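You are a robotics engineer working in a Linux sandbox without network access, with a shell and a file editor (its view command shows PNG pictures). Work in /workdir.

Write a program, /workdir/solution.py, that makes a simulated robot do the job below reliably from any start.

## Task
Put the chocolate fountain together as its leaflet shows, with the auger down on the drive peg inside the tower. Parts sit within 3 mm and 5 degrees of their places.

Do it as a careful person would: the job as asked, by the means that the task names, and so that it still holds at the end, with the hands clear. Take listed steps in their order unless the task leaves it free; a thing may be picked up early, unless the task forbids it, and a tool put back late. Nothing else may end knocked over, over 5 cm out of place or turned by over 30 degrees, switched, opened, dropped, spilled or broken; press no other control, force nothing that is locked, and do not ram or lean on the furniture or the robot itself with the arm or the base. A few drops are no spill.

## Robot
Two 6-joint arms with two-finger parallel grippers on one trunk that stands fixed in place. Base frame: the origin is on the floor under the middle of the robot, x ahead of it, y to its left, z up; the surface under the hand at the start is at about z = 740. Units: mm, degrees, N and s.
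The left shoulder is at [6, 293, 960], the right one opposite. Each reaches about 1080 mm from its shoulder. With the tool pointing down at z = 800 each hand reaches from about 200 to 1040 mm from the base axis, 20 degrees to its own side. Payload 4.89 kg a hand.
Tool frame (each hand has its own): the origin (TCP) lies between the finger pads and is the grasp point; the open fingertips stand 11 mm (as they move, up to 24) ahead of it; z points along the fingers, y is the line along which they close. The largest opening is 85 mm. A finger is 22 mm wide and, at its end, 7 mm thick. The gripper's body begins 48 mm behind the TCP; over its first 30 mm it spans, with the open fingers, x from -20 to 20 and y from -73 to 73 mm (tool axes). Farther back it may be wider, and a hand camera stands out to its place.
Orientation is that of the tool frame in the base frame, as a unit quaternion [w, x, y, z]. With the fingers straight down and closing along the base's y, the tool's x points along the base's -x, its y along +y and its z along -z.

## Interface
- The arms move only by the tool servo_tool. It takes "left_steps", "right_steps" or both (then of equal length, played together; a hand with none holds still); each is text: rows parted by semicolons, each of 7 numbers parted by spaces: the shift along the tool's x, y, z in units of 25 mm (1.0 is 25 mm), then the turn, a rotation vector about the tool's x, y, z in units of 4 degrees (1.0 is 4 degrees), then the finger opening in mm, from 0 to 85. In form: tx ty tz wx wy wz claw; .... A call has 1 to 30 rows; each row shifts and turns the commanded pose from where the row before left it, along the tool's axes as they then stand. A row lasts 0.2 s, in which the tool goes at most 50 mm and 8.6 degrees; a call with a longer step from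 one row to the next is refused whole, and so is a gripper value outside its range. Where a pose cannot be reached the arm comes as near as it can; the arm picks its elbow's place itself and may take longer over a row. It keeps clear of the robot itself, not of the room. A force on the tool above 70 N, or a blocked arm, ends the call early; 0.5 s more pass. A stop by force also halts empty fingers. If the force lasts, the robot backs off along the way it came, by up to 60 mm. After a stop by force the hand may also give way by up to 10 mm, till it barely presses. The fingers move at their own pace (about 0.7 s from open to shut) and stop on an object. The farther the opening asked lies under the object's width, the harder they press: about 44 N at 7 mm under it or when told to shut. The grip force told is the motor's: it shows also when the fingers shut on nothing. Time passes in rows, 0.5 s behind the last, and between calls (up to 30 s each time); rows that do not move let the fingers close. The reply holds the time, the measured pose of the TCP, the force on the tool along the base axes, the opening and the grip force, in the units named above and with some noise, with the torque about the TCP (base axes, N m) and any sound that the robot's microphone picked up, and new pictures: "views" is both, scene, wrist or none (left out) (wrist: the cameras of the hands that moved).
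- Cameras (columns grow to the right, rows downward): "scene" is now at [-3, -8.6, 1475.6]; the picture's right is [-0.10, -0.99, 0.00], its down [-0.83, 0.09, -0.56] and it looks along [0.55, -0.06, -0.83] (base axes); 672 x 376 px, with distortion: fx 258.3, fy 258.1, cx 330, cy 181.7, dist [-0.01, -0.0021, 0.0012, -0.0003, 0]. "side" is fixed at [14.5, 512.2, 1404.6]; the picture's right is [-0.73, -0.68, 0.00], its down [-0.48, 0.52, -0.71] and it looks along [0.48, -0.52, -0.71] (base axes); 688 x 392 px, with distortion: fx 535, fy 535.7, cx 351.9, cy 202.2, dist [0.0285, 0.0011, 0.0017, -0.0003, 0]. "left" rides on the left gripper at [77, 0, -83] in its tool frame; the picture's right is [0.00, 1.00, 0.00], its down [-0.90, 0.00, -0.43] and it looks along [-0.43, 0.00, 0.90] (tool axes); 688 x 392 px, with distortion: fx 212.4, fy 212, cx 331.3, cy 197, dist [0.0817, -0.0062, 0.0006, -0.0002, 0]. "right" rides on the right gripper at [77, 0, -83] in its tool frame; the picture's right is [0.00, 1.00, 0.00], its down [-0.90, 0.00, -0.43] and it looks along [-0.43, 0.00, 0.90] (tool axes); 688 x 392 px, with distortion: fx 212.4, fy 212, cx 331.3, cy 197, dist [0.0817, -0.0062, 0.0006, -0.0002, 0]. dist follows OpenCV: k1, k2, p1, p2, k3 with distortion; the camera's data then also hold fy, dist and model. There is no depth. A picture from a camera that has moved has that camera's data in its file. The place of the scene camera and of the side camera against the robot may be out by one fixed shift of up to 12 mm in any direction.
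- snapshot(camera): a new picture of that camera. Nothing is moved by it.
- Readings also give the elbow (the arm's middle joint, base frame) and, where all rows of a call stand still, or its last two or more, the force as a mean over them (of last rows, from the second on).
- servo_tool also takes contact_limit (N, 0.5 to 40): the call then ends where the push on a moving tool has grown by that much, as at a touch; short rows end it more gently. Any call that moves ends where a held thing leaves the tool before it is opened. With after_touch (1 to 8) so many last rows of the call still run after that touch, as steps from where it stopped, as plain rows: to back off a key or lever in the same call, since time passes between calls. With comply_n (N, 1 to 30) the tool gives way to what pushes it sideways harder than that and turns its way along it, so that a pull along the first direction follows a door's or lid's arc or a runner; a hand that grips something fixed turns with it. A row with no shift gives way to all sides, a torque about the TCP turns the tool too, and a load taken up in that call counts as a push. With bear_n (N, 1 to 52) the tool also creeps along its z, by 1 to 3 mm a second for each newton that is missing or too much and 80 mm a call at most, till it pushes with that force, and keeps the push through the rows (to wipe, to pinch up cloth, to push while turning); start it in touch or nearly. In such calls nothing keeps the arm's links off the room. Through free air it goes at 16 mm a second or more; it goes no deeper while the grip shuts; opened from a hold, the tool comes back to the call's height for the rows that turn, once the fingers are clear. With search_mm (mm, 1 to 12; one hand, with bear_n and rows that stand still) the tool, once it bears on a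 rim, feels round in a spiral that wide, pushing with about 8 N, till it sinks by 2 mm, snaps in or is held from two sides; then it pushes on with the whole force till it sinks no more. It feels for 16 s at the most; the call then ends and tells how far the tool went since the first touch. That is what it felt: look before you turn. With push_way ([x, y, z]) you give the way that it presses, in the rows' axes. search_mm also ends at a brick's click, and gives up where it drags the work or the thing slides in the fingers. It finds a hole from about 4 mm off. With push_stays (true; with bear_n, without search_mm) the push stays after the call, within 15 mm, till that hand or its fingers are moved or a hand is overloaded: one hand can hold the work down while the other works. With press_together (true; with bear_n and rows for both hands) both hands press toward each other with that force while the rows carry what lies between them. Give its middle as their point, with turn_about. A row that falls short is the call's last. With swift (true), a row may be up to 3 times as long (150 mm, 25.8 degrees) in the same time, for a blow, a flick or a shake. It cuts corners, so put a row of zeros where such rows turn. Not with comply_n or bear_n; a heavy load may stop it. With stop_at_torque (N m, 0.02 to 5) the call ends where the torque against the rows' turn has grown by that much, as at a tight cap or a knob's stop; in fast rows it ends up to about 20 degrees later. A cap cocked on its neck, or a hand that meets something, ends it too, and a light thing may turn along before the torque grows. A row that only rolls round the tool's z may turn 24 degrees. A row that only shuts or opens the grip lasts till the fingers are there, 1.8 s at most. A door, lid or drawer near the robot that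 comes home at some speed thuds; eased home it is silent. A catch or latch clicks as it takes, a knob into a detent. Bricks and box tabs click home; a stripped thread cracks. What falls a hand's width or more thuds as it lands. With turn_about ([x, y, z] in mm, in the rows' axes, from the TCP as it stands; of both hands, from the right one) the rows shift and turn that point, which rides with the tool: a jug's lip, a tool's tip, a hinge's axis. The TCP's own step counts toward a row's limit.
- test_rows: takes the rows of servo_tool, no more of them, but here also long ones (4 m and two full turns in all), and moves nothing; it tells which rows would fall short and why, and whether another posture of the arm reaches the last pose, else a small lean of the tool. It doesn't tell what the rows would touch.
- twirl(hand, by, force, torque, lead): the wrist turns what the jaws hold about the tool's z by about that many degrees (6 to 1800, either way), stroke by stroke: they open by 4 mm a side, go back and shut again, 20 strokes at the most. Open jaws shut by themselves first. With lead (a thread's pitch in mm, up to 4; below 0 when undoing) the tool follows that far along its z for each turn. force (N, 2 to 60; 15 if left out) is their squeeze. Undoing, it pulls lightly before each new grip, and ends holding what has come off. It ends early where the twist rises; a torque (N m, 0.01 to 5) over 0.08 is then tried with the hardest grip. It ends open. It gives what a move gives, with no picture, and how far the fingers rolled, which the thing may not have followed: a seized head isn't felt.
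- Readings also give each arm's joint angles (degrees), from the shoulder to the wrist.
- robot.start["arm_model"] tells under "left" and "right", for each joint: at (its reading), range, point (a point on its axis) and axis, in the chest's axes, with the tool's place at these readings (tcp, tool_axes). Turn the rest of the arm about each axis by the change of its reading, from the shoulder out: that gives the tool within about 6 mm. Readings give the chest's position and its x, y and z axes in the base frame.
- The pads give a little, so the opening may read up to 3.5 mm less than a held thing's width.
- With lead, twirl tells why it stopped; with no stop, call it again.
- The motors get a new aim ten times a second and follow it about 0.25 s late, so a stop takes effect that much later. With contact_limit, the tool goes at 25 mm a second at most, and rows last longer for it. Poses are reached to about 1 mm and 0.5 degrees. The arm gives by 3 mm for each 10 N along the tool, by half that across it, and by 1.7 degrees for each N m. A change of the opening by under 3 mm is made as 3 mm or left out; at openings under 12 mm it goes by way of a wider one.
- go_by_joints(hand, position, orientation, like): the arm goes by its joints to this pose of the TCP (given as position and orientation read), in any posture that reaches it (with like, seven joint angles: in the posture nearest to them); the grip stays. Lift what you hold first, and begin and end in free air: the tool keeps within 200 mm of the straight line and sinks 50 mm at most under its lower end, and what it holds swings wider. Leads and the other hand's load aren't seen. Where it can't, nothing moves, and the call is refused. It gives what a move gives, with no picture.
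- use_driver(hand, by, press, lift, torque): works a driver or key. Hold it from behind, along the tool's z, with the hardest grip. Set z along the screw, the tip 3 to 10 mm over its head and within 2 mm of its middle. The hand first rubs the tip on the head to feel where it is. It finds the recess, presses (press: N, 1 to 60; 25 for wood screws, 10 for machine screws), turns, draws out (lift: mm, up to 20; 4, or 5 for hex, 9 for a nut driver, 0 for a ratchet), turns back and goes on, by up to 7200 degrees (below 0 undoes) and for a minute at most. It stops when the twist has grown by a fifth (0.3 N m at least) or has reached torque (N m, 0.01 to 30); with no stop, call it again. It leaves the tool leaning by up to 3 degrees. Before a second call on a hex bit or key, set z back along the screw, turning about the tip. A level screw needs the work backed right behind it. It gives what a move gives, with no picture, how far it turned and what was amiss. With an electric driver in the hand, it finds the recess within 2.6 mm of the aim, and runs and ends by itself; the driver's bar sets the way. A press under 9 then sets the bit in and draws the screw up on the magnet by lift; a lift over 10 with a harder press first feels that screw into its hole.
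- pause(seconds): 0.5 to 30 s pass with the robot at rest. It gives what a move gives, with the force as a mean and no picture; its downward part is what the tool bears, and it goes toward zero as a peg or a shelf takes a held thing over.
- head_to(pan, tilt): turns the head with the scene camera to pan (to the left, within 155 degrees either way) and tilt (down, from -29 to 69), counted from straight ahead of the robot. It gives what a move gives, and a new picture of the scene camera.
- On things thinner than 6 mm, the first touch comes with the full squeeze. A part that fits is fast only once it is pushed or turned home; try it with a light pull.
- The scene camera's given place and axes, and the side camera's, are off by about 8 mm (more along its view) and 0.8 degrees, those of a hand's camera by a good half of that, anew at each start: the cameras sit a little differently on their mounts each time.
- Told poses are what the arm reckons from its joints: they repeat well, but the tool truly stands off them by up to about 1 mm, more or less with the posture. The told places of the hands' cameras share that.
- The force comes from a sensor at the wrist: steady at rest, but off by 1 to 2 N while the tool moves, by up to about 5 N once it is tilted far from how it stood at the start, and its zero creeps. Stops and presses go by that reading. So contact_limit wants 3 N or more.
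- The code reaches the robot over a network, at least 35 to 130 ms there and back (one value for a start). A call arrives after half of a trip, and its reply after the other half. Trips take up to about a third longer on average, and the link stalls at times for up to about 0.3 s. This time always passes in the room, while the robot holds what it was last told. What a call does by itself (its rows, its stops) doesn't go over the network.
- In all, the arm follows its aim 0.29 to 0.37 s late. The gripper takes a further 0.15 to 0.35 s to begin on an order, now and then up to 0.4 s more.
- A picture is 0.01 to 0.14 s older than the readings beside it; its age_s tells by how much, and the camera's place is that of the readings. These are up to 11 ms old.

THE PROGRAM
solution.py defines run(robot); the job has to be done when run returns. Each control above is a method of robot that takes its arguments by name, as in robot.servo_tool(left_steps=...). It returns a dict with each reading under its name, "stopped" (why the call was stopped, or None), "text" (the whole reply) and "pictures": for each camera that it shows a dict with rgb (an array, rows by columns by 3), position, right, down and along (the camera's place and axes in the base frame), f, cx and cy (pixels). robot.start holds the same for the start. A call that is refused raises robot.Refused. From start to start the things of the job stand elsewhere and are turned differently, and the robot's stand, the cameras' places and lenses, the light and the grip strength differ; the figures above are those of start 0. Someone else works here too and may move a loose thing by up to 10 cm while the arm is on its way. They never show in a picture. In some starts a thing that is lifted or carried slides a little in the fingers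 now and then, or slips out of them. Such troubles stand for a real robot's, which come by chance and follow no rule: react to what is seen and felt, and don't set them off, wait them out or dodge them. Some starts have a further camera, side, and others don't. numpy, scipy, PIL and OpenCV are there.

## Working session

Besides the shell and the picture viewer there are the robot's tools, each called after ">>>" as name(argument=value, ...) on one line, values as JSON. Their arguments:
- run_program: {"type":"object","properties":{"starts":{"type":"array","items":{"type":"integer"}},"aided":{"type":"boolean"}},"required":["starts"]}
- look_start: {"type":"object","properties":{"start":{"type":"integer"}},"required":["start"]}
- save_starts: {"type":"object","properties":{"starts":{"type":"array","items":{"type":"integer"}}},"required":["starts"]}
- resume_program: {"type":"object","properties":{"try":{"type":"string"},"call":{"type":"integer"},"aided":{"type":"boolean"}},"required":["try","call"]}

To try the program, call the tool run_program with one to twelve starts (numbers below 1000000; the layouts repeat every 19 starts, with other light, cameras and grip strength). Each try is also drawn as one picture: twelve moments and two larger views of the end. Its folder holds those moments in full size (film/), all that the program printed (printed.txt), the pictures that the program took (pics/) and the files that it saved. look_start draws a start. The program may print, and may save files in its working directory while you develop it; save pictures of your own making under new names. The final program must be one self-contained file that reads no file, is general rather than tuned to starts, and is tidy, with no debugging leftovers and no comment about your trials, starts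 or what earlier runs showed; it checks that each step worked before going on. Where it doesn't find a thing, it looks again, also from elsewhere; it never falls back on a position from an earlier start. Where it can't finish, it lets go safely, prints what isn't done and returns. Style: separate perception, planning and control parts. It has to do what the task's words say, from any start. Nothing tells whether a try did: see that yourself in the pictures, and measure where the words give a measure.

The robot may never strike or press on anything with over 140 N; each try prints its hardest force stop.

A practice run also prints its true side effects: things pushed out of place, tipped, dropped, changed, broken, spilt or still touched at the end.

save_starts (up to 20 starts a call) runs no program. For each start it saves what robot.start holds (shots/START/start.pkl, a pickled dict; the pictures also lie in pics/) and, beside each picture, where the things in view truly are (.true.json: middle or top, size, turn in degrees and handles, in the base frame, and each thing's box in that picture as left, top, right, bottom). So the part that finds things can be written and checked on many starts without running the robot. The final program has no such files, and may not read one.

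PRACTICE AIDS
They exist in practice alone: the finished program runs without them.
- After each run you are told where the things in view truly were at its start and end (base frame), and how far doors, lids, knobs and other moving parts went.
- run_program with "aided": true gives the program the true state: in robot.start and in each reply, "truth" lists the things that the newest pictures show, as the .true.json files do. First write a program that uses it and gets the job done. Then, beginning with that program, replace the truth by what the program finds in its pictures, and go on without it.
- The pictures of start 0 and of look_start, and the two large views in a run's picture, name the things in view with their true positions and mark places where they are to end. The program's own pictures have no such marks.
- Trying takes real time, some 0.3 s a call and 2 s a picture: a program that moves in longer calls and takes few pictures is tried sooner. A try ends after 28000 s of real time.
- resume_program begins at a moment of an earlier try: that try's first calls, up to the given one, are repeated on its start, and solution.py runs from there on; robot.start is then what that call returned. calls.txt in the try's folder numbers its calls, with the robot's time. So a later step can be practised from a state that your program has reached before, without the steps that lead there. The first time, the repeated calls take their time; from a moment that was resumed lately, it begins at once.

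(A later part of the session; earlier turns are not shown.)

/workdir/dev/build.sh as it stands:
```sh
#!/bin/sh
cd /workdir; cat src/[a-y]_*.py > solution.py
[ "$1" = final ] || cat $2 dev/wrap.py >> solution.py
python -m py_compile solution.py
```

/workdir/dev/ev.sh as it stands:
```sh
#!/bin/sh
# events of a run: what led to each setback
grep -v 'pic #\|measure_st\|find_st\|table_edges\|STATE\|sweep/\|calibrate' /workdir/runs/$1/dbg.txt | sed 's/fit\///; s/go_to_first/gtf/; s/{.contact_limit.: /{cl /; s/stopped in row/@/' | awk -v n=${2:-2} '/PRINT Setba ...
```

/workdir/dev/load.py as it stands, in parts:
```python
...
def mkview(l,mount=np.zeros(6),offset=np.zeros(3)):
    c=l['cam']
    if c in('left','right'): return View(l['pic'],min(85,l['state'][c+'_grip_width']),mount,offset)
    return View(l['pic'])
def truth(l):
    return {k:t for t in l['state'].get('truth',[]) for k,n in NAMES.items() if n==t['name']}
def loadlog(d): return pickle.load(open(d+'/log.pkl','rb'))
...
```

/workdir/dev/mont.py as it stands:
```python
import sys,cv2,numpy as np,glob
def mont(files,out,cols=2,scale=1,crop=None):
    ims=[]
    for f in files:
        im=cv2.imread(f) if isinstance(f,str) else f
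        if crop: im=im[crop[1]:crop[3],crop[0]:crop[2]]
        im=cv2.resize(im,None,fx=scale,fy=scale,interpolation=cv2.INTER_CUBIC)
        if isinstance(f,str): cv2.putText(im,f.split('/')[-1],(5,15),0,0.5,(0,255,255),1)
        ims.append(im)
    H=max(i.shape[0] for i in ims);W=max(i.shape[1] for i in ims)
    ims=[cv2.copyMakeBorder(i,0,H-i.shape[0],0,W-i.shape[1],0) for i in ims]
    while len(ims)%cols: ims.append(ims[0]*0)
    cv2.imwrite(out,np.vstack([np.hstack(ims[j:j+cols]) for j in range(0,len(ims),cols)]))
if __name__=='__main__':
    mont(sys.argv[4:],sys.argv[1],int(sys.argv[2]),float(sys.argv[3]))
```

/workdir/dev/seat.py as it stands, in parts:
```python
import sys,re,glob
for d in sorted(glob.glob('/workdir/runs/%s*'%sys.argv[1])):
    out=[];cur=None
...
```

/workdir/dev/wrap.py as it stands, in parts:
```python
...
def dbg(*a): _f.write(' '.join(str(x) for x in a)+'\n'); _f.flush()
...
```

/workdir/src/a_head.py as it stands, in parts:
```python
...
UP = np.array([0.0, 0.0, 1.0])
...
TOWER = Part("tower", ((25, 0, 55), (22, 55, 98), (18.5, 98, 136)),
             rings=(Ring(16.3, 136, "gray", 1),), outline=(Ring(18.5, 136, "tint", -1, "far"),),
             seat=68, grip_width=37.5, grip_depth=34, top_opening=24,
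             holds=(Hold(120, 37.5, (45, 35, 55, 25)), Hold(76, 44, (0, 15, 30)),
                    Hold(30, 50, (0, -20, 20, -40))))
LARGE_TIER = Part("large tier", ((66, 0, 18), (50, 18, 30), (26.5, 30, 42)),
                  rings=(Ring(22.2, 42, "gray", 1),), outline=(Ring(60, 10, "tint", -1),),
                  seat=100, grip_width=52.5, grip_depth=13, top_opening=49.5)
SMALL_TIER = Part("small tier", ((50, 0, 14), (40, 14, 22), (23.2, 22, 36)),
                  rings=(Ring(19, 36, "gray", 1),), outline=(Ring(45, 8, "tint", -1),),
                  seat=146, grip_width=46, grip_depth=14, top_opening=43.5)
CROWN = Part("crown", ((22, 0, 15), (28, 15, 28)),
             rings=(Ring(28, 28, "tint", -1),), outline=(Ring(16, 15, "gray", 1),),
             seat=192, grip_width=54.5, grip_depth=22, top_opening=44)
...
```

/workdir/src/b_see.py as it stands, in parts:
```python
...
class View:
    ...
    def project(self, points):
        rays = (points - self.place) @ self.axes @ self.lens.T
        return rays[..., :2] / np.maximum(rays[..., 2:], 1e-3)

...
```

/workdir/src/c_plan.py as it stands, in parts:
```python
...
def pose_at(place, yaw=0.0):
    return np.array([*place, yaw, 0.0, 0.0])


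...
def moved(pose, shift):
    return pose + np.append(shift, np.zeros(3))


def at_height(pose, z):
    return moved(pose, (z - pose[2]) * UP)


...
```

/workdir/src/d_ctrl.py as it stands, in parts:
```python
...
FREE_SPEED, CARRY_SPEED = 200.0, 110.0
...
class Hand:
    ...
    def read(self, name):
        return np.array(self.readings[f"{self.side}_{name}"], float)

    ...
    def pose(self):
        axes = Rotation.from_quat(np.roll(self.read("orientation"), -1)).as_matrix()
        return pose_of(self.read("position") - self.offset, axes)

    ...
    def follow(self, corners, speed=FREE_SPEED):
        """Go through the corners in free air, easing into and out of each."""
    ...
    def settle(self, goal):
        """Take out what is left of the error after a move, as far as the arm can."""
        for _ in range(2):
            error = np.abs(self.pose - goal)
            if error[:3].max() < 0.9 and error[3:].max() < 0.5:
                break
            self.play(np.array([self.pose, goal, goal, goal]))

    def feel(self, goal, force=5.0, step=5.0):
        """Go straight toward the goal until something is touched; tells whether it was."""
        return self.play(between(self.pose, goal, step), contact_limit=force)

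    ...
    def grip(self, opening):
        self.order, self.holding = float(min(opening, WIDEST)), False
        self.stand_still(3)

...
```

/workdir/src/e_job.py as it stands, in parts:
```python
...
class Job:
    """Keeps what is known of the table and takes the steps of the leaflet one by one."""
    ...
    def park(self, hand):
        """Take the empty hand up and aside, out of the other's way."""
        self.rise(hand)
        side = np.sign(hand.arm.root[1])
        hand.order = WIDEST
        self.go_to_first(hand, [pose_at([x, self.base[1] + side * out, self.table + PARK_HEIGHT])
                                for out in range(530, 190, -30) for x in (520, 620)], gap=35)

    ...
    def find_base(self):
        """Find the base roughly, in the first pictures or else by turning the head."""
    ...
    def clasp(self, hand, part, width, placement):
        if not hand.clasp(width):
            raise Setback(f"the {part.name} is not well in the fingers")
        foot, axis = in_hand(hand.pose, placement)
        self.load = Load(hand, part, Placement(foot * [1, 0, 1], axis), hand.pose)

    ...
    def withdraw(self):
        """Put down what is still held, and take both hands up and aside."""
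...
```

>>> run_program(starts=[0,1,2,3,4,7,8,11,12,14,16,17], aided=true)

```text
start 0: the program ran to its end; ended at 617 s after 352 calls; force stops 0; side effects: ftn tower was dropped, not set down; picture: runs/014_start0/film.png
truly, at the start (base frame, mm): chocolate fountain base middle [467.0, 13.0, 787.0], turned -88.0 degrees; white auger middle [480.0, 171.0, 807.0], turned 154.0 degrees; fountain tower middle [638.0, -244.0, 808.0], turned 98.0 degrees; large fountain tier middle [370.0, 243.0, 761.0], turned 88.0 degrees; small fountain tier middle [402.0, -202.0, 758.0], turned 148.0 degrees; fountain crown middle [636.0, -60.0, 754.0], turned 25.0 degrees; drying peg middle [555.0, 170.0, 754.0], turned -90.0 degrees; fountain leaflet middle [818.0, -68.0, 873.0], turned -82.0 degrees
truly, at the end (base frame, mm): chocolate fountain base middle [468.0, 12.0, 787.0], turned -88.0 degrees; white auger middle [468.0, 12.0, 875.0], turned 152.0 degrees; fountain tower middle [530.0, 12.0, 849.0], turned 131.0 degrees; large fountain tier middle [370.0, 243.0, 761.0], turned 88.0 degrees; small fountain tier middle [402.0, -202.0, 758.0], turned 148.0 degrees; fountain crown middle [636.0, -60.0, 754.0], turned 25.0 degrees; piston rod middle [525.0, 480.0, 838.0], turned -90.0 degrees; glaze depositor middle [455.0, 660.0, 842.0], turned -90.0 degrees; coil spring middle [525.0, 420.0, 765.0], turned -90.0 degrees; brass thumb nut middle [435.0, 480.0, 756.0], turned 90.0 degrees; white parts board middle [480.0, 450.0, 765.0], turned -90.0 degrees; brass thumb nut middle [435.0, 420.0, 756.0], turned 90.0 degrees; depositor leaflet middle [813.0, 660.0, 873.0], turned -90.0 degrees
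Setback: dropped on purpose.
Setback: dropped on purpose.
Setback: the part slipped out of the fingers.
Setback: dropped on purpose.

start 1: the program ran to its end; ended at 318 s after 183 calls; force stops 0; side effects: none; picture: runs/014_start1/film.png
truly, at the start (base frame, mm): chocolate fountain base middle [581.0, -56.0, 787.0], turned 4.0 degrees; white auger middle [759.0, 11.0, 807.0], turned 169.0 degrees; fountain tower middle [734.0, -96.0, 808.0], turned -96.0 degrees; large fountain tier middle [537.0, 231.0, 761.0], turned -146.0 degrees; small fountain tier middle [647.0, -359.0, 758.0], turned -174.0 degrees; fountain crown middle [520.0, -214.0, 754.0], turned -21.0 degrees; drying peg middle [705.0, 120.0, 754.0], turned -90.0 degrees; brass thumb nut middle [585.0, 370.0, 756.0], turned 90.0 degrees; piston rod middle [675.0, 430.0, 838.0], turned -90.0 degrees; coil spring middle [675.0, 370.0, 765.0], turned -90.0 degrees
truly, at the end (base frame, mm): chocolate fountain base middle [581.0, -56.0, 787.0], turned 4.0 degrees; white auger middle [581.0, -56.0, 875.0], turned 124.0 degrees; fountain tower middle [580.0, -57.0, 876.0], turned -80.0 degrees; large fountain tier middle [555.0, 62.0, 806.0], turned -160.0 degrees; small fountain tier middle [647.0, -359.0, 758.0], turned -174.0 degrees; fountain crown middle [520.0, -214.0, 754.0], turned -21.0 degrees; piston rod middle [675.0, 430.0, 838.0], turned -90.0 degrees; glaze depositor middle [605.0, 610.0, 842.0], turned -90.0 degrees; brass thumb nut middle [585.0, 430.0, 756.0], turned 90.0 degrees; brass thumb nut middle [585.0, 370.0, 756.0], turned 90.0 degrees; white parts board middle [630.0, 400.0, 765.0], turned -90.0 degrees; coil spring middle [675.0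, 370.0, 765.0], turned -90.0 degrees
Setback: dropped on purpose.

start 2: the program ran to its end; ended at 222 s after 139 calls; force stops 0; side effects: none; picture: runs/014_start2/film.png
truly, at the start (base frame, mm): chocolate fountain base middle [578.0, -74.0, 787.0], turned -92.0 degrees; white auger middle [441.0, -1.0, 807.0], turned 54.0 degrees; fountain tower middle [730.0, -180.0, 808.0], turned 119.0 degrees; large fountain tier middle [529.0, 152.0, 761.0], turned -92.0 degrees; small fountain tier middle [526.0, -258.0, 758.0], turned -25.0 degrees; fountain crown middle [694.0, -314.0, 754.0], turned -92.0 degrees; drying peg middle [655.0, 120.0, 754.0], turned -90.0 degrees; fountain leaflet middle [893.0, 47.0, 873.0], turned -88.0 degrees; brass thumb nut middle [535.0, 370.0, 756.0], turned 90.0 degrees; coil spring middle [625.0, 370.0, 765.0], turned -90.0 degrees; piston rod middle [625.0, 430.0, 838.0], turned -90.0 degrees; white parts board middle [580.0, 400.0, 765.0], turned -90.0 degrees
truly, at the end (base frame, mm): chocolate fountain base middle [578.0, -74.0, 787.0], turned -92.0 degrees; white auger middle [407.0, 95.0, 754.0], turned 53.0 degrees; fountain tower middle [730.0, -180.0, 808.0], turned 119.0 degrees; large fountain tier middle [529.0, 152.0, 761.0], turned -92.0 degrees; small fountain tier middle [526.0, -258.0, 758.0], turned -25.0 degrees; fountain crown middle [694.0, -314.0, 754.0], turned -92.0 degrees; piston rod middle [625.0, 430.0, 838.0], turned -90.0 degrees; brass thumb nut middle [535.0, 430.0, 756.0], turned 90.0 degrees; glaze depositor middle [555.0, 610.0, 842.0], turned -90.0 degrees; brass thumb nut middle [535.0, 370.0, 756.0], turned 90.0 degrees; coil spring middle [625.0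, 370.0, 765.0], turned -90.0 degrees; white parts board middle [580.0, 400.0, 765.0], turned -90.0 degrees
Setback: dropped on purpose.

start 3: the program ran to its end; ended at 407 s after 237 calls; force stops 0; side effects: ftn low was dropped, not set down; picture: runs/014_start3/film.png
truly, at the start (base frame, mm): chocolate fountain base middle [625.0, 0.0, 787.0], turned -94.0 degrees; white auger middle [692.0, 279.0, 807.0], turned 168.0 degrees; fountain tower middle [479.0, 17.0, 808.0], turned -172.0 degrees; large fountain tier middle [523.0, 241.0, 761.0], turned -85.0 degrees; small fountain tier middle [624.0, -301.0, 758.0], turned -100.0 degrees; fountain crown middle [683.0, -161.0, 754.0], turned -63.0 degrees; drying peg middle [705.0, 170.0, 754.0], turned -90.0 degrees; brass thumb nut middle [585.0, 420.0, 756.0], turned 90.0 degrees; fountain leaflet middle [953.0, 97.0, 873.0], turned -98.0 degrees; piston rod middle [675.0, 480.0, 838.0], turned -90.0 degrees; coil spring middle [675.0, 420.0, 765.0], turned -90.0 degrees
truly, at the end (base frame, mm): chocolate fountain base middle [625.0, 0.0, 787.0], turned -94.0 degrees; white auger middle [625.0, 0.0, 875.0], turned 156.0 degrees; fountain tower middle [625.0, 0.0, 876.0], turned -175.0 degrees; large fountain tier middle [548.0, 168.0, 761.0], turned 140.0 degrees; small fountain tier middle [624.0, -301.0, 758.0], turned -100.0 degrees; fountain crown middle [683.0, -161.0, 754.0], turned -63.0 degrees; piston rod middle [675.0, 480.0, 838.0], turned -90.0 degrees; glaze depositor middle [605.0, 660.0, 842.0], turned -90.0 degrees; brass thumb nut middle [585.0, 480.0, 756.0], turned 90.0 degrees; brass thumb nut middle [585.0, 420.0, 756.0], turned 90.0 degrees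; white parts board middle [630.0, 450.0, 765.0], turned -90.0 degrees; coil spring middle [675.0, 420.0, 765.0], turned -90.0 degrees
Setback: dropped on purpose.
Setback: dropped on purpose.

start 4: the program ran to its end; ended at 648 s after 396 calls; force stops 0; side effects: none; picture: runs/014_start4/film.png
truly, at the start (base frame, mm): chocolate fountain base middle [669.0, -51.0, 787.0], turned -87.0 degrees; white auger middle [843.0, 111.0, 807.0], turned 129.0 degrees; fountain tower middle [822.0, -56.0, 808.0], turned 170.0 degrees; large fountain tier middle [599.0, 237.0, 761.0], turned 174.0 degrees; small fountain tier middle [593.0, -286.0, 758.0], turned -175.0 degrees; fountain crown middle [745.0, -249.0, 754.0], turned -44.0 degrees; brass thumb nut middle [635.0, 370.0, 756.0], turned 90.0 degrees; piston rod middle [725.0, 430.0, 838.0], turned -90.0 degrees; drying peg middle [755.0, 120.0, 754.0], turned -90.0 degrees; coil spring middle [725.0, 370.0, 765.0], turned -90.0 degrees; brass thumb nut middle [635.0, 430.0, 756.0], turned 90.0 degrees; white parts board middle [680.0, 400.0, 765.0], turned -90.0 degrees
truly, at the end (base frame, mm): chocolate fountain base middle [669.0, -51.0, 787.0], turned -87.0 degrees; white auger middle [669.0, -51.0, 875.0], turned 39.0 degrees; fountain tower middle [821.0, -56.0, 808.0], turned 170.0 degrees; large fountain tier middle [599.0, 237.0, 761.0], turned 174.0 degrees; small fountain tier middle [593.0, -286.0, 758.0], turned -175.0 degrees; fountain crown middle [745.0, -249.0, 754.0], turned -44.0 degrees; piston rod middle [725.0, 430.0, 838.0], turned -90.0 degrees; brass thumb nut middle [635.0, 430.0, 756.0], turned 90.0 degrees; glaze depositor middle [655.0,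 610.0, 842.0], turned -90.0 degrees; brass thumb nut middle [635.0, 370.0, 756.0], turned 90.0 degrees; white parts board middle [680.0, 400.0, 765.0], turned -90.0 degrees; coil spring middle [725.0, 370.0, 765.0], turned -90.0 degrees
Setback: there is no clear way for the right arm.
Setback: there is no clear way for the right arm.
Setback: there is no clear way for the right arm.
Setback: there is no clear way for the right arm.
Setback: there is no clear way for the right arm.
Setback: there is no clear way for the right arm.
Setback: there is no clear way for the right arm.
Not done, still to be fitted: tower, large tier, small tier, crown

start 7: the program ran to its end; ended at 428 s after 230 calls; force stops 0; side effects: none; picture: runs/014_start7/film.png
truly, at the start (base frame, mm): chocolate fountain base middle [492.0, 13.0, 787.0], turned -88.0 degrees; white auger middle [408.0, -125.0, 807.0], turned -17.0 degrees; fountain tower middle [612.0, -166.0, 808.0], turned -49.0 degrees; large fountain tier middle [409.0, 231.0, 761.0], turned -152.0 degrees; small fountain tier middle [413.0, -242.0, 758.0], turned -143.0 degrees; fountain crown middle [646.0, -65.0, 754.0], turned -33.0 degrees; drying peg middle [555.0, 170.0, 754.0], turned -90.0 degrees; fountain leaflet middle [829.0, -32.0, 873.0], turned -82.0 degrees; piston rod middle [525.0, 480.0, 838.0], turned -90.0 degrees; coil spring middle [525.0, 420.0, 765.0], turned -90.0 degrees
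truly, at the end (base frame, mm): chocolate fountain base middle [492.0, 13.0, 787.0], turned -88.0 degrees; white auger middle [492.0, 13.0, 875.0], turned -23.0 degrees; fountain tower middle [492.0, 13.0, 876.0], turned -33.0 degrees; large fountain tier middle [492.0, 13.0, 861.0], turned -168.0 degrees; small fountain tier middle [492.0, 13.0, 904.0], turned -113.0 degrees; fountain crown middle [558.0, -20.0, 853.0], turned -60.0 degrees; piston rod middle [525.0, 480.0, 838.0], turned -90.0 degrees; glaze depositor middle [455.0, 660.0, 842.0], turned -90.0 degrees; coil spring middle [525.0, 420.0, 765.0], turned -90.0 degrees; brass thumb nut middle [435.0, 480.0, 756.0], turned 90.0 degrees; white parts board middle [480.0, 450.0, 765.0], turned -90.0 degrees; brass thumb nut middle [435.0, 420.0, 756.0], turned 90.0 degrees; depositor leaflet middle [814.0, 660.0, 873.0], turned -90.0 degrees
Setback: dropped on purpose.

start 8: the program ran to its end; ended at 441 s after 257 calls; force stops 0; side effects: ftn high was dropped, not set down; picture: runs/014_start8/film.png
truly, at the start (base frame, mm): chocolate fountain base middle [571.0, -76.0, 787.0], turned -90.0 degrees; white auger middle [486.0, -223.0, 807.0], turned 85.0 degrees; fountain tower middle [749.0, -65.0, 808.0], turned -45.0 degrees; large fountain tier middle [487.0, 171.0, 761.0], turned -83.0 degrees; small fountain tier middle [706.0, -352.0, 758.0], turned 157.0 degrees; fountain crown middle [485.0, -316.0, 754.0], turned -152.0 degrees; drying peg middle [655.0, 70.0, 754.0], turned -90.0 degrees; piston rod middle [625.0, 380.0, 838.0], turned -90.0 degrees; brass thumb nut middle [535.0, 320.0, 756.0], turned 90.0 degrees; coil spring middle [625.0, 320.0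, 765.0], turned -90.0 degrees; white parts board middle [580.0, 350.0, 765.0], turned -90.0 degrees; brass thumb nut middle [535.0, 380.0, 756.0], turned 90.0 degrees
truly, at the end (base frame, mm): chocolate fountain base middle [571.0, -76.0, 787.0], turned -90.0 degrees; white auger middle [571.0, -76.0, 875.0], turned 99.0 degrees; fountain tower middle [571.0, -76.0, 876.0], turned 15.0 degrees; large fountain tier middle [571.0, -75.0, 861.0], turned -98.0 degrees; small fountain tier middle [603.0, -125.0, 861.0], turned -179.0 degrees; fountain crown middle [485.0, -316.0, 754.0], turned -152.0 degrees; piston rod middle [625.0, 380.0, 838.0], turned -90.0 degrees; glaze depositor middle [555.0, 560.0, 842.0], turned -90.0 degrees; brass thumb nut middle [535.0, 380.0, 756.0], turned 90.0 degrees; brass thumb nut middle [535.0, 320.0, 756.0], turned 90.0 degrees; white parts board middle [580.0, 350.0, 765.0], turned -90.0 degrees; coil spring middle [625.0, 320.0, 765.0], turned -90.0 degrees; strainer disc middle [510.0, 750.0, 752.0], turned -90.0 degrees
Setback: dropped on purpose.
Setback: dropped on purpose.

start 11: the program ran to its end; ended at 485 s after 309 calls; force stops 0; side effects: none; picture: runs/014_start11/film.png
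truly, at the start (base frame, mm): chocolate fountain base middle [557.0, 17.0, 787.0], turned -86.0 degrees; white auger middle [717.0, -182.0, 807.0], turned -3.0 degrees; fountain tower middle [767.0, -55.0, 808.0], turned 1.0 degrees; large fountain tier middle [505.0, 271.0, 761.0], turned 117.0 degrees; small fountain tier middle [593.0, -258.0, 758.0], turned 30.0 degrees; fountain crown middle [516.0, -142.0, 754.0], turned 92.0 degrees; drying peg middle [655.0, 170.0, 754.0], turned -90.0 degrees; brass thumb nut middle [535.0, 420.0, 756.0], turned 90.0 degrees; piston rod middle [625.0, 480.0, 838.0], turned -90.0 degrees; coil spring middle [625.0, 420.0, 765.0], turned -90.0 degrees; white parts board middle [580.0, 450.0, 765.0], turned -90.0 degrees; brass thumb nut middle [535.0, 480.0, 756.0], turned 90.0 degrees
truly, at the end (base frame, mm): chocolate fountain base middle [557.0, 17.0, 787.0], turned -86.0 degrees; white auger middle [553.0, 14.0, 888.0], turned 60.0 degrees; fountain tower middle [767.0, -55.0, 808.0], turned 1.0 degrees; large fountain tier middle [505.0, 271.0, 761.0], turned 117.0 degrees; small fountain tier middle [593.0, -258.0, 758.0], turned 30.0 degrees; fountain crown middle [516.0, -142.0, 754.0], turned 92.0 degrees; piston rod middle [625.0, 480.0, 838.0], turned -90.0 degrees; glaze depositor middle [555.0, 660.0, 842.0], turned -90.0 degrees; brass thumb nut middle [535.0, 480.0, 756.0], turned 90.0 degrees; brass thumb nut middle [535.0, 420.0, 756.0], turned 90.0 degrees; white parts board middle [580.0, 450.0, 765.0], turned -90.0 degrees; coil spring middle [625.0, 420.0, 765.0], turned -90.0 degrees
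Setback: the auger is not on its seat.
Setback: the auger is not where it was seen.
Setback: the auger was not found.
Setback: the auger was not found.
Setback: the auger is not where it was seen.
Setback: the auger was not found.
Setback: the auger was not found.
Not done, still to be fitted: auger, tower, large tier, small tier, crown

start 12: the program ran to its end; ended at 333 s after 201 calls; force stops 0; side effects: none; picture: runs/014_start12/film.png
truly, at the start (base frame, mm): chocolate fountain base middle [505.0, -79.0, 787.0], turned -89.0 degrees; white auger middle [657.0, -176.0, 807.0], turned -19.0 degrees; fountain tower middle [590.0, -302.0, 808.0], turned 133.0 degrees; large fountain tier middle [454.0, 197.0, 761.0], turned -86.0 degrees; small fountain tier middle [433.0, -262.0, 758.0], turned -151.0 degrees; fountain crown middle [599.0, -421.0, 754.0], turned 123.0 degrees; drying peg middle [605.0, 70.0, 754.0], turned -90.0 degrees
truly, at the end (base frame, mm): chocolate fountain base middle [505.0, -79.0, 787.0], turned -89.0 degrees; white auger middle [542.0, -105.0, 875.0], turned 75.0 degrees; fountain tower middle [590.0, -302.0, 808.0], turned 133.0 degrees; large fountain tier middle [454.0, 197.0, 761.0], turned -86.0 degrees; small fountain tier middle [433.0, -262.0, 758.0], turned -151.0 degrees; fountain crown middle [599.0, -421.0, 754.0], turned 123.0 degrees; piston rod middle [575.0, 380.0, 838.0], turned -90.0 degrees; glaze depositor middle [505.0, 560.0, 842.0], turned -90.0 degrees; brass thumb nut middle [485.0, 380.0, 756.0], turned 90.0 degrees; coil spring middle [575.0, 320.0, 765.0], turned -90.0 degrees; white parts board middle [530.0, 350.0, 765.0], turned -90.0 degrees; brass thumb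 nut middle [485.0, 320.0, 756.0], turned 90.0 degrees; depositor leaflet middle [863.0, 560.0, 873.0], turned -90.0 degrees
Setback: dropped on purpose.
Setback: dropped on purpose.

start 14: the program ran to its end; ended at 366 s after 210 calls; force stops 0; side effects: none; picture: runs/014_start14/film.png
truly, at the start (base frame, mm): chocolate fountain base middle [585.0, -40.0, 787.0], turned -90.0 degrees; white auger middle [732.0, 97.0, 807.0], turned 68.0 degrees; fountain tower middle [516.0, -221.0, 808.0], turned -2.0 degrees; large fountain tier middle [482.0, 185.0, 761.0], turned -115.0 degrees; small fountain tier middle [629.0, -348.0, 758.0], turned -176.0 degrees; fountain crown middle [663.0, -227.0, 754.0], turned 177.0 degrees; drying peg middle [655.0, 120.0, 754.0], turned -90.0 degrees; fountain leaflet middle [906.0, -13.0, 873.0], turned -89.0 degrees; coil spring middle [625.0, 370.0, 765.0], turned -90.0 degrees
truly, at the end (base frame, mm): chocolate fountain base middle [585.0, -40.0, 787.0], turned -90.0 degrees; white auger middle [585.0, -40.0, 875.0], turned 99.0 degrees; fountain tower middle [585.0, -40.0, 876.0], turned 13.0 degrees; large fountain tier middle [585.0, -39.0, 861.0], turned -130.0 degrees; small fountain tier middle [591.0, -190.0, 758.0], turned -63.0 degrees; fountain crown middle [664.0, -228.0, 754.0], turned 177.0 degrees; piston rod middle [625.0, 430.0, 838.0], turned -90.0 degrees; glaze depositor middle [555.0, 610.0, 842.0], turned -90.0 degrees; brass thumb nut middle [535.0, 430.0, 756.0], turned 90.0 degrees; brass thumb nut middle [535.0, 370.0, 756.0], turned 90.0 degrees; white parts board middle [580.0, 400.0, 765.0], turned -90.0 degrees; coil spring middle [625.0, 370.0,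 765.0], turned -90.0 degrees
Setback: dropped on purpose.

start 16: the program ran to its end; ended at 429 s after 253 calls; force stops 0; side effects: ftn high is still touched; picture: runs/014_start16/film.png
truly, at the start (base frame, mm): chocolate fountain base middle [387.0, 17.0, 787.0], turned -92.0 degrees; white auger middle [523.0, 108.0, 807.0], turned 124.0 degrees; fountain tower middle [495.0, -315.0, 808.0], turned -58.0 degrees; large fountain tier middle [302.0, 242.0, 761.0], turned -46.0 degrees; small fountain tier middle [323.0, -176.0, 758.0], turned -33.0 degrees; fountain crown middle [400.0, -328.0, 754.0], turned -45.0 degrees; fountain leaflet middle [703.0, -14.0, 873.0], turned -79.0 degrees; drying peg middle [455.0, 170.0, 754.0], turned -90.0 degrees
truly, at the end (base frame, mm): chocolate fountain base middle [387.0, 17.0, 787.0], turned -92.0 degrees; white auger middle [386.0, 17.0, 875.0], turned 29.0 degrees; fountain tower middle [386.0, 17.0, 876.0], turned -13.0 degrees; large fountain tier middle [387.0, 17.0, 861.0], turned -64.0 degrees; small fountain tier middle [179.0, -332.0, 763.0], turned 102.0 degrees; fountain crown middle [404.0, -329.0, 754.0], turned -42.0 degrees; piston rod middle [425.0, 480.0, 838.0], turned -90.0 degrees; glaze depositor middle [355.0, 660.0, 842.0], turned -90.0 degrees; depositor leaflet middle [713.0, 660.0, 873.0], turned -90.0 degrees; coil spring middle [425.0, 420.0, 765.0], turned -90.0 degrees; white parts board middle [380.0, 450.0, 765.0], turned -90.0 degrees; brass thumb nut middle [335.0, 480.0, 756.0], turned 90.0 degrees; brass thumb nut middle [335.0, 420.0, 756.0], turned 90.0 degrees
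Setback: the small tier is not where it was seen.
Setback: dropped on purpose.

start 17: the program ran to its end; ended at 313 s after 187 calls; force stops 0; side effects: none; picture: runs/014_start17/film.png
truly, at the start (base frame, mm): chocolate fountain base middle [577.0, -10.0, 787.0], turned 0.0 degrees; white auger middle [780.0, 256.0, 807.0], turned 64.0 degrees; fountain tower middle [641.0, -296.0, 808.0], turned -150.0 degrees; large fountain tier middle [550.0, 195.0, 761.0], turned 119.0 degrees; small fountain tier middle [528.0, -213.0, 758.0], turned -99.0 degrees; fountain crown middle [780.0, -202.0, 754.0], turned 107.0 degrees; drying peg middle [705.0, 170.0, 754.0], turned -90.0 degrees; brass thumb nut middle [585.0, 420.0, 756.0], turned 90.0 degrees; piston rod middle [675.0, 480.0, 838.0], turned -90.0 degrees; coil spring middle [675.0, 420.0, 765.0], turned -90.0 degrees; white parts board middle [630.0, 450.0, 765.0], turned -90.0 degrees; brass thumb nut middle [585.0, 480.0, 756.0], turned 90.0 degrees
truly, at the end (base frame, mm): chocolate fountain base middle [577.0, -10.0, 787.0], turned 0.0 degrees; white auger middle [577.0, -10.0, 875.0], turned 4.0 degrees; fountain tower middle [578.0, -10.0, 876.0], turned -120.0 degrees; large fountain tier middle [540.0, 277.0, 761.0], turned -106.0 degrees; small fountain tier middle [528.0, -213.0, 758.0], turned -99.0 degrees; fountain crown middle [780.0, -202.0, 754.0], turned 107.0 degrees; piston rod middle [675.0, 480.0, 838.0], turned -90.0 degrees; brass thumb nut middle [585.0, 480.0, 756.0], turned 90.0 degrees; glaze depositor middle [605.0, 660.0, 842.0], turned -90.0 degrees; brass thumb nut middle [585.0, 420.0, 756.0], turned 90.0 degrees; white parts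 board middle [630.0, 450.0, 765.0], turned -90.0 degrees; coil spring middle [675.0, 420.0, 765.0], turned -90.0 degrees
Setback: dropped on purpose.
```

```bash
cd /workdir; for d in runs/014_*; do echo $(basename $d) $(grep -h 'DROP\|ENDCALL' $d/dbg.txt | sed 's/array//; s/  */ /g'); done; dev/ev.sh 014_start4 4 | head -12; dev/ev.sh 014_start11 16 | head -17; cat > dev/ends.py <<'E'
import sys
exec(open('/workdir/dev/load.py').read())
ims=[]
for d in sorted(glob.glob('/workdir/runs/%s*'%sys.argv[1])):
    txt=open(d+'/dbg.txt').read()
    if 'DROP' not in txt and len(sys.argv)<3: continue
    name=[l for l in txt.split('\n') if l.startswith('DROP')][-1][5:].split(' d=')[0] if 'DROP' in txt else 'auger'
    log=loadlog(d); c=[(l,truth(l)[name]) for l in log[-12:] if l['cam'] in('left','right') and name in truth(l)]
    if not c: continue
    t=c[-1][1]; P=np.array(t['centre'])
    def q(l):
        v=mkview(l); px=v.project(P); return np.linalg.norm(P-v.place)+2*abs(px[1]-150)+0.5*abs(px[0]-340)
    l=min([x[0] for x in c],key=q); p=l['pic']; v=mkview(l); px=v.project(P).astype(int)
    im=cv2.copyMakeBorder(np.array(p['rgb']),200,200,200,200,0)[px[1]+200-90:px[1]+200+90,px[0]+200-110:px[0]+200+110]
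    im=cv2.resize(im,None,fx=1.45,fy=1.45,interpolation=cv2.INTER_CUBIC)[...,::-1].copy()
    cv2.putText(im,'%s %s tilt %s'%(d.split('start')[-1],name,t['tilt']),(2,14),0,0.5,(0,255,255),1); ims.append(im)
mont(ims,'/tmp/v.png',4)
E
python dev/ends.py 014 all
```

```text
014_start0 DROP tower d=105 [(([ 152., -216., 25.]), 90)] DROP tower d=2 [(([ 96., -263., 25.]), 90)] DROP tower d=60 [(([ 63., -1., 109.]), 76)] ENDCALL 332
014_start1 DROP large tier d=109 [(([-25., 119., 66.]), 61)] ENDCALL 163
014_start11
014_start12 DROP auger d=86 [(([120., -91., 14.]), 90)] DROP auger d=29 [(([ 37., -25., 135.]), 0)] ENDCALL 181
014_start14 DROP small tier d=104 [(([ 5., -150., 18.]), 180)] ENDCALL 190
014_start16 DROP small tier d=114 [(([-209., -348., 23.]), 88)] ENDCALL 233
014_start17 DROP large tier d=107 [(([-36., 288., 21.]), 180)] ENDCALL 167
014_start2 DROP auger d=101 [(([-172., 170., 14.]), 90)] ENDCALL 119
014_start3 DROP large tier d=134 [(([-84., 132., 21.]), 0)] DROP large tier d=74 [(([-76., 167., 21.]), 180)] ENDCALL 217
014_start4
014_start7 DROP crown d=47 [(([ 66., -33., 113.]), 55)] ENDCALL 210
014_start8 DROP small tier d=118 [(([ 123., -287., 17.]), 0)] DROP small tier d=34 [(([ 31., -49., 120.]), 66)] ENDCALL 237
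100 t 167.9 take/approach/feel r {cl 5.0} [820.7, -56.5, 930.6] w 68.5 F [0.8, 0.6, 0.3] [-0.08, 0.11, 0.02]   
103 t 172.7 take/approach/feel r {cl 5.0} [820.5, -57.1, 865.5] w 68.5 F [0.1, 0.6, 0.8] [-0.07, 0.03, 0.02]   
104 t 174.0 take/approach/settle r  [820.8, -56.0, 864.5] w 68.5 F [0.9, 0.5, 0.5]    
105 t 176.5 clasp/clasp/grip r  [820.9, -55.9, 864.6] w 37.2 F [1.0, 0.8, 0.4]    
PRINT Setback: there is no clear way for the right arm.
147 t 245.7 take/go/follow r  [820.0, -54.8, 931.1] w 67.3 F [0.3, 0.2, 0.7]    
148 t 246.6 take/approach/feel r {cl 5.0} [820.0, -54.9, 931.4] w 67.3 F [0.3, 0.1, 0.7] [-0.01, 0.05, 0.02]   
151 t 251.4 take/approach/feel r {cl 5.0} [822.1, -55.6, 864.4] w 67.3 F [0.9, -0.2, 0.5] [0.02, 0.16, 0.02]   
152 t 253.6 clasp/clasp/grip r  [822.1, -55.7, 864.4] w 37.5 F [0.7, 0.1, 0.7]    
PRINT Setback: there is no clear way for the right arm.
195 t 321.9 take/approach/feel r {cl 5.0} [820.2, -53.9, 930.7] w 67.9 F [0.3, 0.3, 0.5] [-0.03, 0.07, 0.01]   
198 t 326.8 take/approach/feel r {cl 5.0} [820.8, -54.8, 864.5] w 67.9 F [0.5, 0.1, 1.1] [0.01, 0.08, 0.03]   
77 t 116.8 take/approach/feel r {cl 5.0} [717.3, -182.6, 928.7] w 43.6 F [0.1, 0.3, 0.4] [-0.07, 0.02, -0.02]   
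80 t 121.3 take/approach/feel r {cl 5.0} [717.6, -182.6, 871.1] w 43.6 F [-0.1, 0.4, 0.7] [-0.05, -0.01, 0.0]   
81 t 122.6 take/approach/settle r  [717.5, -182.6, 871.0] w 43.6 F [-0.2, 0.3, 1.0]    
82 t 124.5 clasp/clasp/grip r  [717.8, -183.0, 872.9] w 14.4 F [0.2, -0.1, 4.4]    
83 t 131.0 _bring/bring_over/go/follow r  [556.6, 15.4, 1004.0] w 14.0 F [0.5, 0.1, 0.4]    
86 t 133.5 _bring/bring_over/settle r  [556.4, 15.4, 1005.0] w 14.0 F [0.1, 0.2, 0.3]    
87 t 136.4 lower/feel r {cl 5.0} [557.8, 15.2, 960.8] w 14.0 F [-0.2, 0.4, 1.8] [-0.09, 0.0, 0.02]  @ 12 (right hand): the force on the tool change 
88 t 143.2 lower/twist r {'bear_n': 5, 'stop_at_torque': 0.1} [557.5, 15.2, 953.8] w 14.0 F [-3.0, 0.3, 5.4] [-0.16, 0.3, -0.01]   []
89 t 145.3 let_go/grip r  [557.4, 15.1, 953.9] w 36.4 F [-0.1, 0.8, 0.5]    
90 t 147.0 w/feel_top/follow r  [557.4, 14.8, 998.6] w 36.4 F [0.1, 0.5, 0.5]    
91 t 149.2 w/feel_top/grip r  [557.4, 14.8, 998.6] w 0.0 F [-0.1, 0.5, 0.5]    
92 t 150.5 w/feel_top/settle r  [557.3, 15.9, 998.6] w 0.0 F [-0.2, 0.2, 0.2]    
93 t 152.0 w/feel_top/feel r {cl 4} [556.5, 15.9, 982.2] w 0.0 F [-0.3, 0.4, 0.6] [-0.09, -0.02, 0.01]   
94 t 153.5 w/feel_top/feel r {cl 4} [556.6, 15.7, 979.1] w 0.0 F [-0.3, 0.3, 1.6] [-0.06, -0.06, -0.01]  @ 4 (right hand): the force on the tool changed 
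95 t 154.8 w/feel_top/follow r  [556.3, 15.8, 993.7] w 0.0 F [0.0, -0.1, 0.2]    
RESULT feel_top (.,auger) 13.34
PRINT Setback: the auger is not on its seat.
```

View /tmp/v.png

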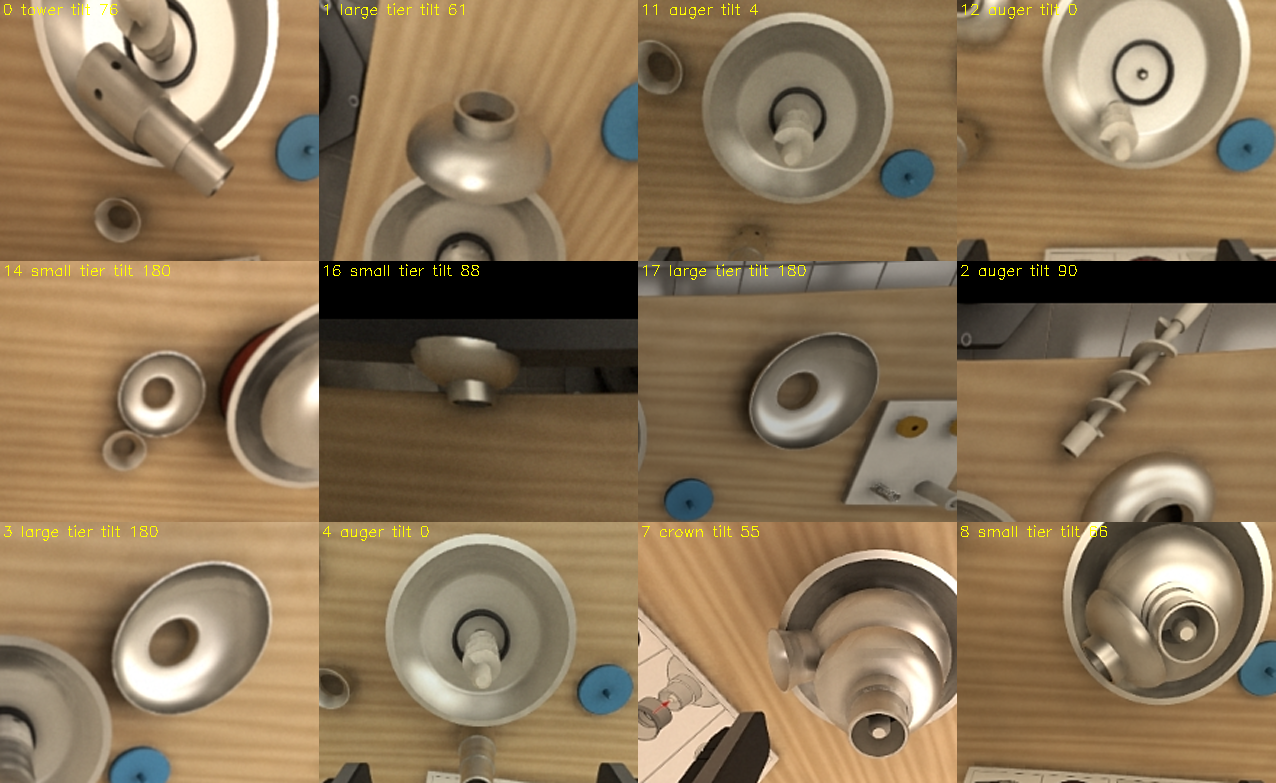

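```bash
cd /workdir; cat > /tmp/lift.py <<'E'

def _jrun(s):
    s.find_base(); s.withdraw()
    s.wall=min(s.wall,-560)
    def true(h,name):
        r=s.robot.snapshot(camera=h.side)
        t=[t for t in r['truth'] if name in t['name']]
        return (np.array(t[0]['centre']),t[0]['tilt']) if t else None
    T={t['name']:np.array(t['centre']) for t in s.robot.start['truth']}
    for part,name in ((SMALL_TIER,'small fountain tier'),(LARGE_TIER,'large fountain tier'),(CROWN,'fountain crown'),(TOWER,'fountain tower')):
        c=T[name]; h=s.hands[int(c[1]<0)]
        h.follow([at_height(h.pose,1080),pose_at([c[0],c[1],1080])])
        for k in range(6):
            try:
                h.order=min(85,part.grip_width+30)
                h.follow([pose_at([c[0],c[1],740+part.height+70])])
                c,tilt=true(h,name)
                if tilt>5: break
                dep=0
                g=pose_at([c[0],c[1],740+part.grip_height+dep])
                h.follow([at_height(g,h.pose[2]),g],60); h.settle(g); h.clasp(part.grip_width)
                z0=h.pose[2]-c[2]; out=[]
                for dz in (60,120,60,120,30):
                    h.follow([moved(g,dz*UP)],CARRY_SPEED)
                    cc,tilt=true(h,name); out.append('%.0f%s'%(h.pose[2]-cc[2]-z0,'/%d'%tilt if tilt>2 else ''))
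                h.feel(moved(g,-3*UP),3); h.grip(part.grip_width+25)
            except Setback as e: out.append('SLIP@%.0f'%(h.pose[2]-g[2]))
            dbg('LIFT',part.name,out)
        h.follow([at_height(h.pose,1080)])
        s.park(h)
Job.run=_jrun
E
dev/build.sh dev /tmp/lift.py
```

```text
(no output)
```

>>> run_program(starts=[110,108,105], aided=true)

```text
start 110: the program ran to its end; ended at 504 s after 379 calls; force stops 1, the hardest at 70 N; side effects: none; picture: runs/015_start110/film.png
truly, at the start (base frame, mm): chocolate fountain base middle [586.0, -61.0, 787.0], turned -176.0 degrees; white auger middle [614.0, 36.0, 754.0], turned -118.0 degrees; fountain tower middle [606.0, -215.0, 808.0], turned -68.0 degrees; large fountain tier middle [371.0, 100.0, 761.0], turned 151.0 degrees; small fountain tier middle [451.0, -259.0, 758.0], turned 79.0 degrees; fountain crown middle [581.0, -347.0, 754.0], turned -3.0 degrees; drying peg middle [522.0, 127.0, 754.0], turned -76.0 degrees; fountain leaflet middle [838.0, -22.0, 873.0], turned -84.0 degrees; piston rod middle [525.0, 430.0, 838.0], turned -90.0 degrees; coil spring middle [525.0, 370.0, 765.0], turned -90.0 degrees
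truly, at the end (base frame, mm): chocolate fountain base middle [586.0, -61.0, 787.0], turned -176.0 degrees; white auger middle [614.0, 36.0, 754.0], turned -118.0 degrees; fountain tower middle [603.0, -213.0, 808.0], turned -73.0 degrees; large fountain tier middle [372.0, 99.0, 761.0], turned 146.0 degrees; small fountain tier middle [448.0, -259.0, 758.0], turned 78.0 degrees; fountain crown middle [521.0, -296.0, 754.0], turned 151.0 degrees; piston rod middle [525.0, 430.0, 838.0], turned -90.0 degrees; glaze depositor middle [455.0, 610.0, 842.0], turned -90.0 degrees; coil spring middle [525.0, 370.0, 765.0], turned -90.0 degrees; brass thumb nut middle [435.0, 430.0, 756.0], turned 90.0 degrees; white parts board middle [480.0, 400.0, 765.0], turned -90.0 degrees; brass thumb nut middle [435.0, 370.0, 756.0], turned 90.0 degrees; depositor leaflet middle [814.0, 610.0, 873.0], turned -90.0 degrees

start 108: the program crashed; ended at 296 s after 226 calls; force stops 1, the hardest at 70 N; side effects: none; picture: runs/015_start108/film.png
truly, at the start (base frame, mm): chocolate fountain base middle [546.0, -165.0, 787.0], turned 98.0 degrees; white auger middle [503.0, 125.0, 754.0], turned -123.0 degrees; fountain tower middle [387.0, -109.0, 808.0], turned 26.0 degrees; large fountain tier middle [432.0, 60.0, 761.0], turned -44.0 degrees; small fountain tier middle [479.0, -441.0, 758.0], turned -82.0 degrees; fountain crown middle [541.0, -330.0, 754.0], turned -166.0 degrees; drying peg middle [646.0, 98.0, 754.0], turned -100.0 degrees; fountain leaflet middle [851.0, 7.0, 873.0], turned -78.0 degrees; coil spring middle [575.0, 320.0, 765.0], turned -90.0 degrees; piston rod middle [575.0, 380.0, 838.0], turned -90.0 degrees; brass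 thumb nut middle [485.0, 320.0, 756.0], turned 90.0 degrees
truly, at the end (base frame, mm): chocolate fountain base middle [546.0, -164.0, 787.0], turned 101.0 degrees; white auger middle [503.0, 125.0, 754.0], turned -123.0 degrees; fountain tower middle [387.0, -109.0, 808.0], turned 26.0 degrees; large fountain tier middle [433.0, 58.0, 761.0], turned -36.0 degrees; small fountain tier middle [479.0, -434.0, 758.0], turned -79.0 degrees; fountain crown middle [542.0, -328.0, 754.0], turned -165.0 degrees; piston rod middle [575.0, 380.0, 838.0], turned -90.0 degrees; coil spring middle [575.0, 320.0, 765.0], turned -90.0 degrees; brass thumb nut middle [485.0, 380.0, 756.0], turned 90.0 degrees; brass thumb nut middle [485.0, 320.0, 756.0], turned 90.0 degrees; white parts board middle [530.0, 350.0, 765.0], turned -90.0 degrees; glaze depositor middle [505.0, 560.0, 842.0], turned -90.0 degrees; drying peg middle [646.0, 98.0, 754.0], turned -100.0 degrees
Traceback (most recent call last):
  File "solution.py", line 1489, in run
    try: _run(_Spy(robot))
         ~~~~^^^^^^^^^^^^^
  File "solution.py", line 1403, in run
    Job(robot).run()
    ~~~~~~~~~~~~~~^^
  File "solution.py", line 1432, in _jrun
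    h.follow([at_height(h.pose,1080)])
    ~~~~~~~~^^^^^^^^^^^^^^^^^^^^^^^^^^
  File "solution.py", line 905, in follow
    raise Setback(f"the {self.side} arm fell short")
<run_path>.Setback: the right arm fell short

start 105: the program ran to its end; ended at 503 s after 355 calls; force stops 0; side effects: none; picture: runs/015_start105/film.png
truly, at the start (base frame, mm): chocolate fountain base middle [494.0, 19.0, 787.0], turned -87.0 degrees; white auger middle [711.0, 198.0, 807.0], turned 0.0 degrees; fountain tower middle [684.0, 51.0, 808.0], turned -107.0 degrees; large fountain tier middle [456.0, 258.0, 761.0], turned -65.0 degrees; small fountain tier middle [486.0, -181.0, 758.0], turned 136.0 degrees; fountain crown middle [557.0, -332.0, 754.0], turned 57.0 degrees; drying peg middle [605.0, 170.0, 754.0], turned -90.0 degrees; piston rod middle [575.0, 480.0, 838.0], turned -90.0 degrees; coil spring middle [575.0, 420.0, 765.0], turned -90.0 degrees; brass thumb nut middle [485.0, 420.0, 756.0], turned 90.0 degrees; white parts board middle [530.0, 450.0, 765.0], turned -90.0 degrees; fountain leaflet middle [871.0, -77.0, 873.0], turned -87.0 degrees; brass thumb nut middle [485.0, 480.0, 756.0], turned 90.0 degrees
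truly, at the end (base frame, mm): chocolate fountain base middle [494.0, 19.0, 787.0], turned -87.0 degrees; white auger middle [711.0, 198.0, 807.0], turned 0.0 degrees; fountain tower middle [683.0, 51.0, 808.0], turned -101.0 degrees; large fountain tier middle [457.0, 258.0, 761.0], turned -58.0 degrees; small fountain tier middle [485.0, -181.0, 758.0], turned 137.0 degrees; fountain crown middle [550.0, -136.0, 754.0], turned 23.0 degrees; piston rod middle [575.0, 480.0, 838.0], turned -90.0 degrees; glaze depositor middle [505.0, 660.0, 842.0], turned -90.0 degrees; brass thumb nut middle [485.0, 480.0, 756.0], turned 90.0 degrees; coil spring middle [575.0, 420.0, 765.0], turned -90.0 degrees; white parts board middle [530.0, 450.0, 765.0], turned -90.0 degrees; brass thumb nut middle [485.0, 420.0, 756.0], turned 90.0 degrees; depositor leaflet middle [864.0, 660.0, 873.0], turned -90.0 degrees
```

```bash
cd /workdir; for d in runs/015_*; do echo $d; grep LIFT $d/dbg.txt | tr -d "'," | awk '{k=$2; sub(/.*\[/,"["); a[k]=a[k]" "$0} END{for(k in a) print k,a[k]}'; done
```

```text
runs/015_start105
crown  [0 0 0 0 -0] [-0 0 -0 0 -0] [SLIP@61] [0 -0 -0 -0 -0] [-0/6 -0/6 SLIP@81]
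small  [-0 0 0 -0 -0] [53 SLIP@61] [-1 -0 -0 0 0] [0 -0 0 -1 0] [-0 0 -0 0 0] [-0 0 0 0 0]
large  [0 0 -0 0 1] [0 0 -0 -0 0] [0 -0 -0 SLIP@120] [0 -1 -0 0 0] [1 -0 0 -0 0] [-0 -0 0 0 -0]
tower  [0 0 -0 0 1] [2 2 2 2 2] [-0 0 0 0 0] [0 -0 -0 -1 0] [0 -0 0 0 0] [-0 0 0 -0 -0]
runs/015_start108
crown  [-0 0 0 -0 0 SLIP@26] [0 -0 -0 0 0] [0 -0 -0 0 0 SLIP@23] [0 -0 -0 0 0 SLIP@23 SLIP@47] [0 -0 -0 -0 -1/5] [0 -0 -0 -0 -1/5 SLIP@23]
small  [0 0 0 -0 0] [-0 0 0 0 0] [-0 SLIP@121] [4 4 4 5 11] [-0 -1 5 5 6] [0 SLIP@120]
large  [-0 -0 -0 1 -0] [-0 0 1 1 0] [1 1 -0 1 0] [-0 0 -1 -1 0] [0 0 -0 0 0] [-0 0 0 -0 0]
runs/015_start110
crown  [-1 -0 -0 -0 -1] [0 -0 0 0 0] [0 -0 -1 0 0] [0 0 -1 0 0] [-0 -0 -1 -0 SLIP@30] [-0 SLIP@107]
small  [-0 0 0 -1 0] [0 -0 0 SLIP@119] [0 0 -1 -1 SLIP@88] [0 0 -0 -0 -0] [0 0 -0 0 0] [0 -0 0 -1 -1]
large  [0 0 -0 0 1] [-0 -0 -0 0 0] [-0 0 0 0 0] [0 0 -0 0 0] [0 1 0 -0 0] [0 0 -0 -0 0]
tower  [-0 0 -0 0 -0] [-1 1 1 1 1] [0 0 0 0 0] [-0 -0 -0 0 -0] [0 0 -0 -0 -0] [-0 0 -0 -0 0]
```

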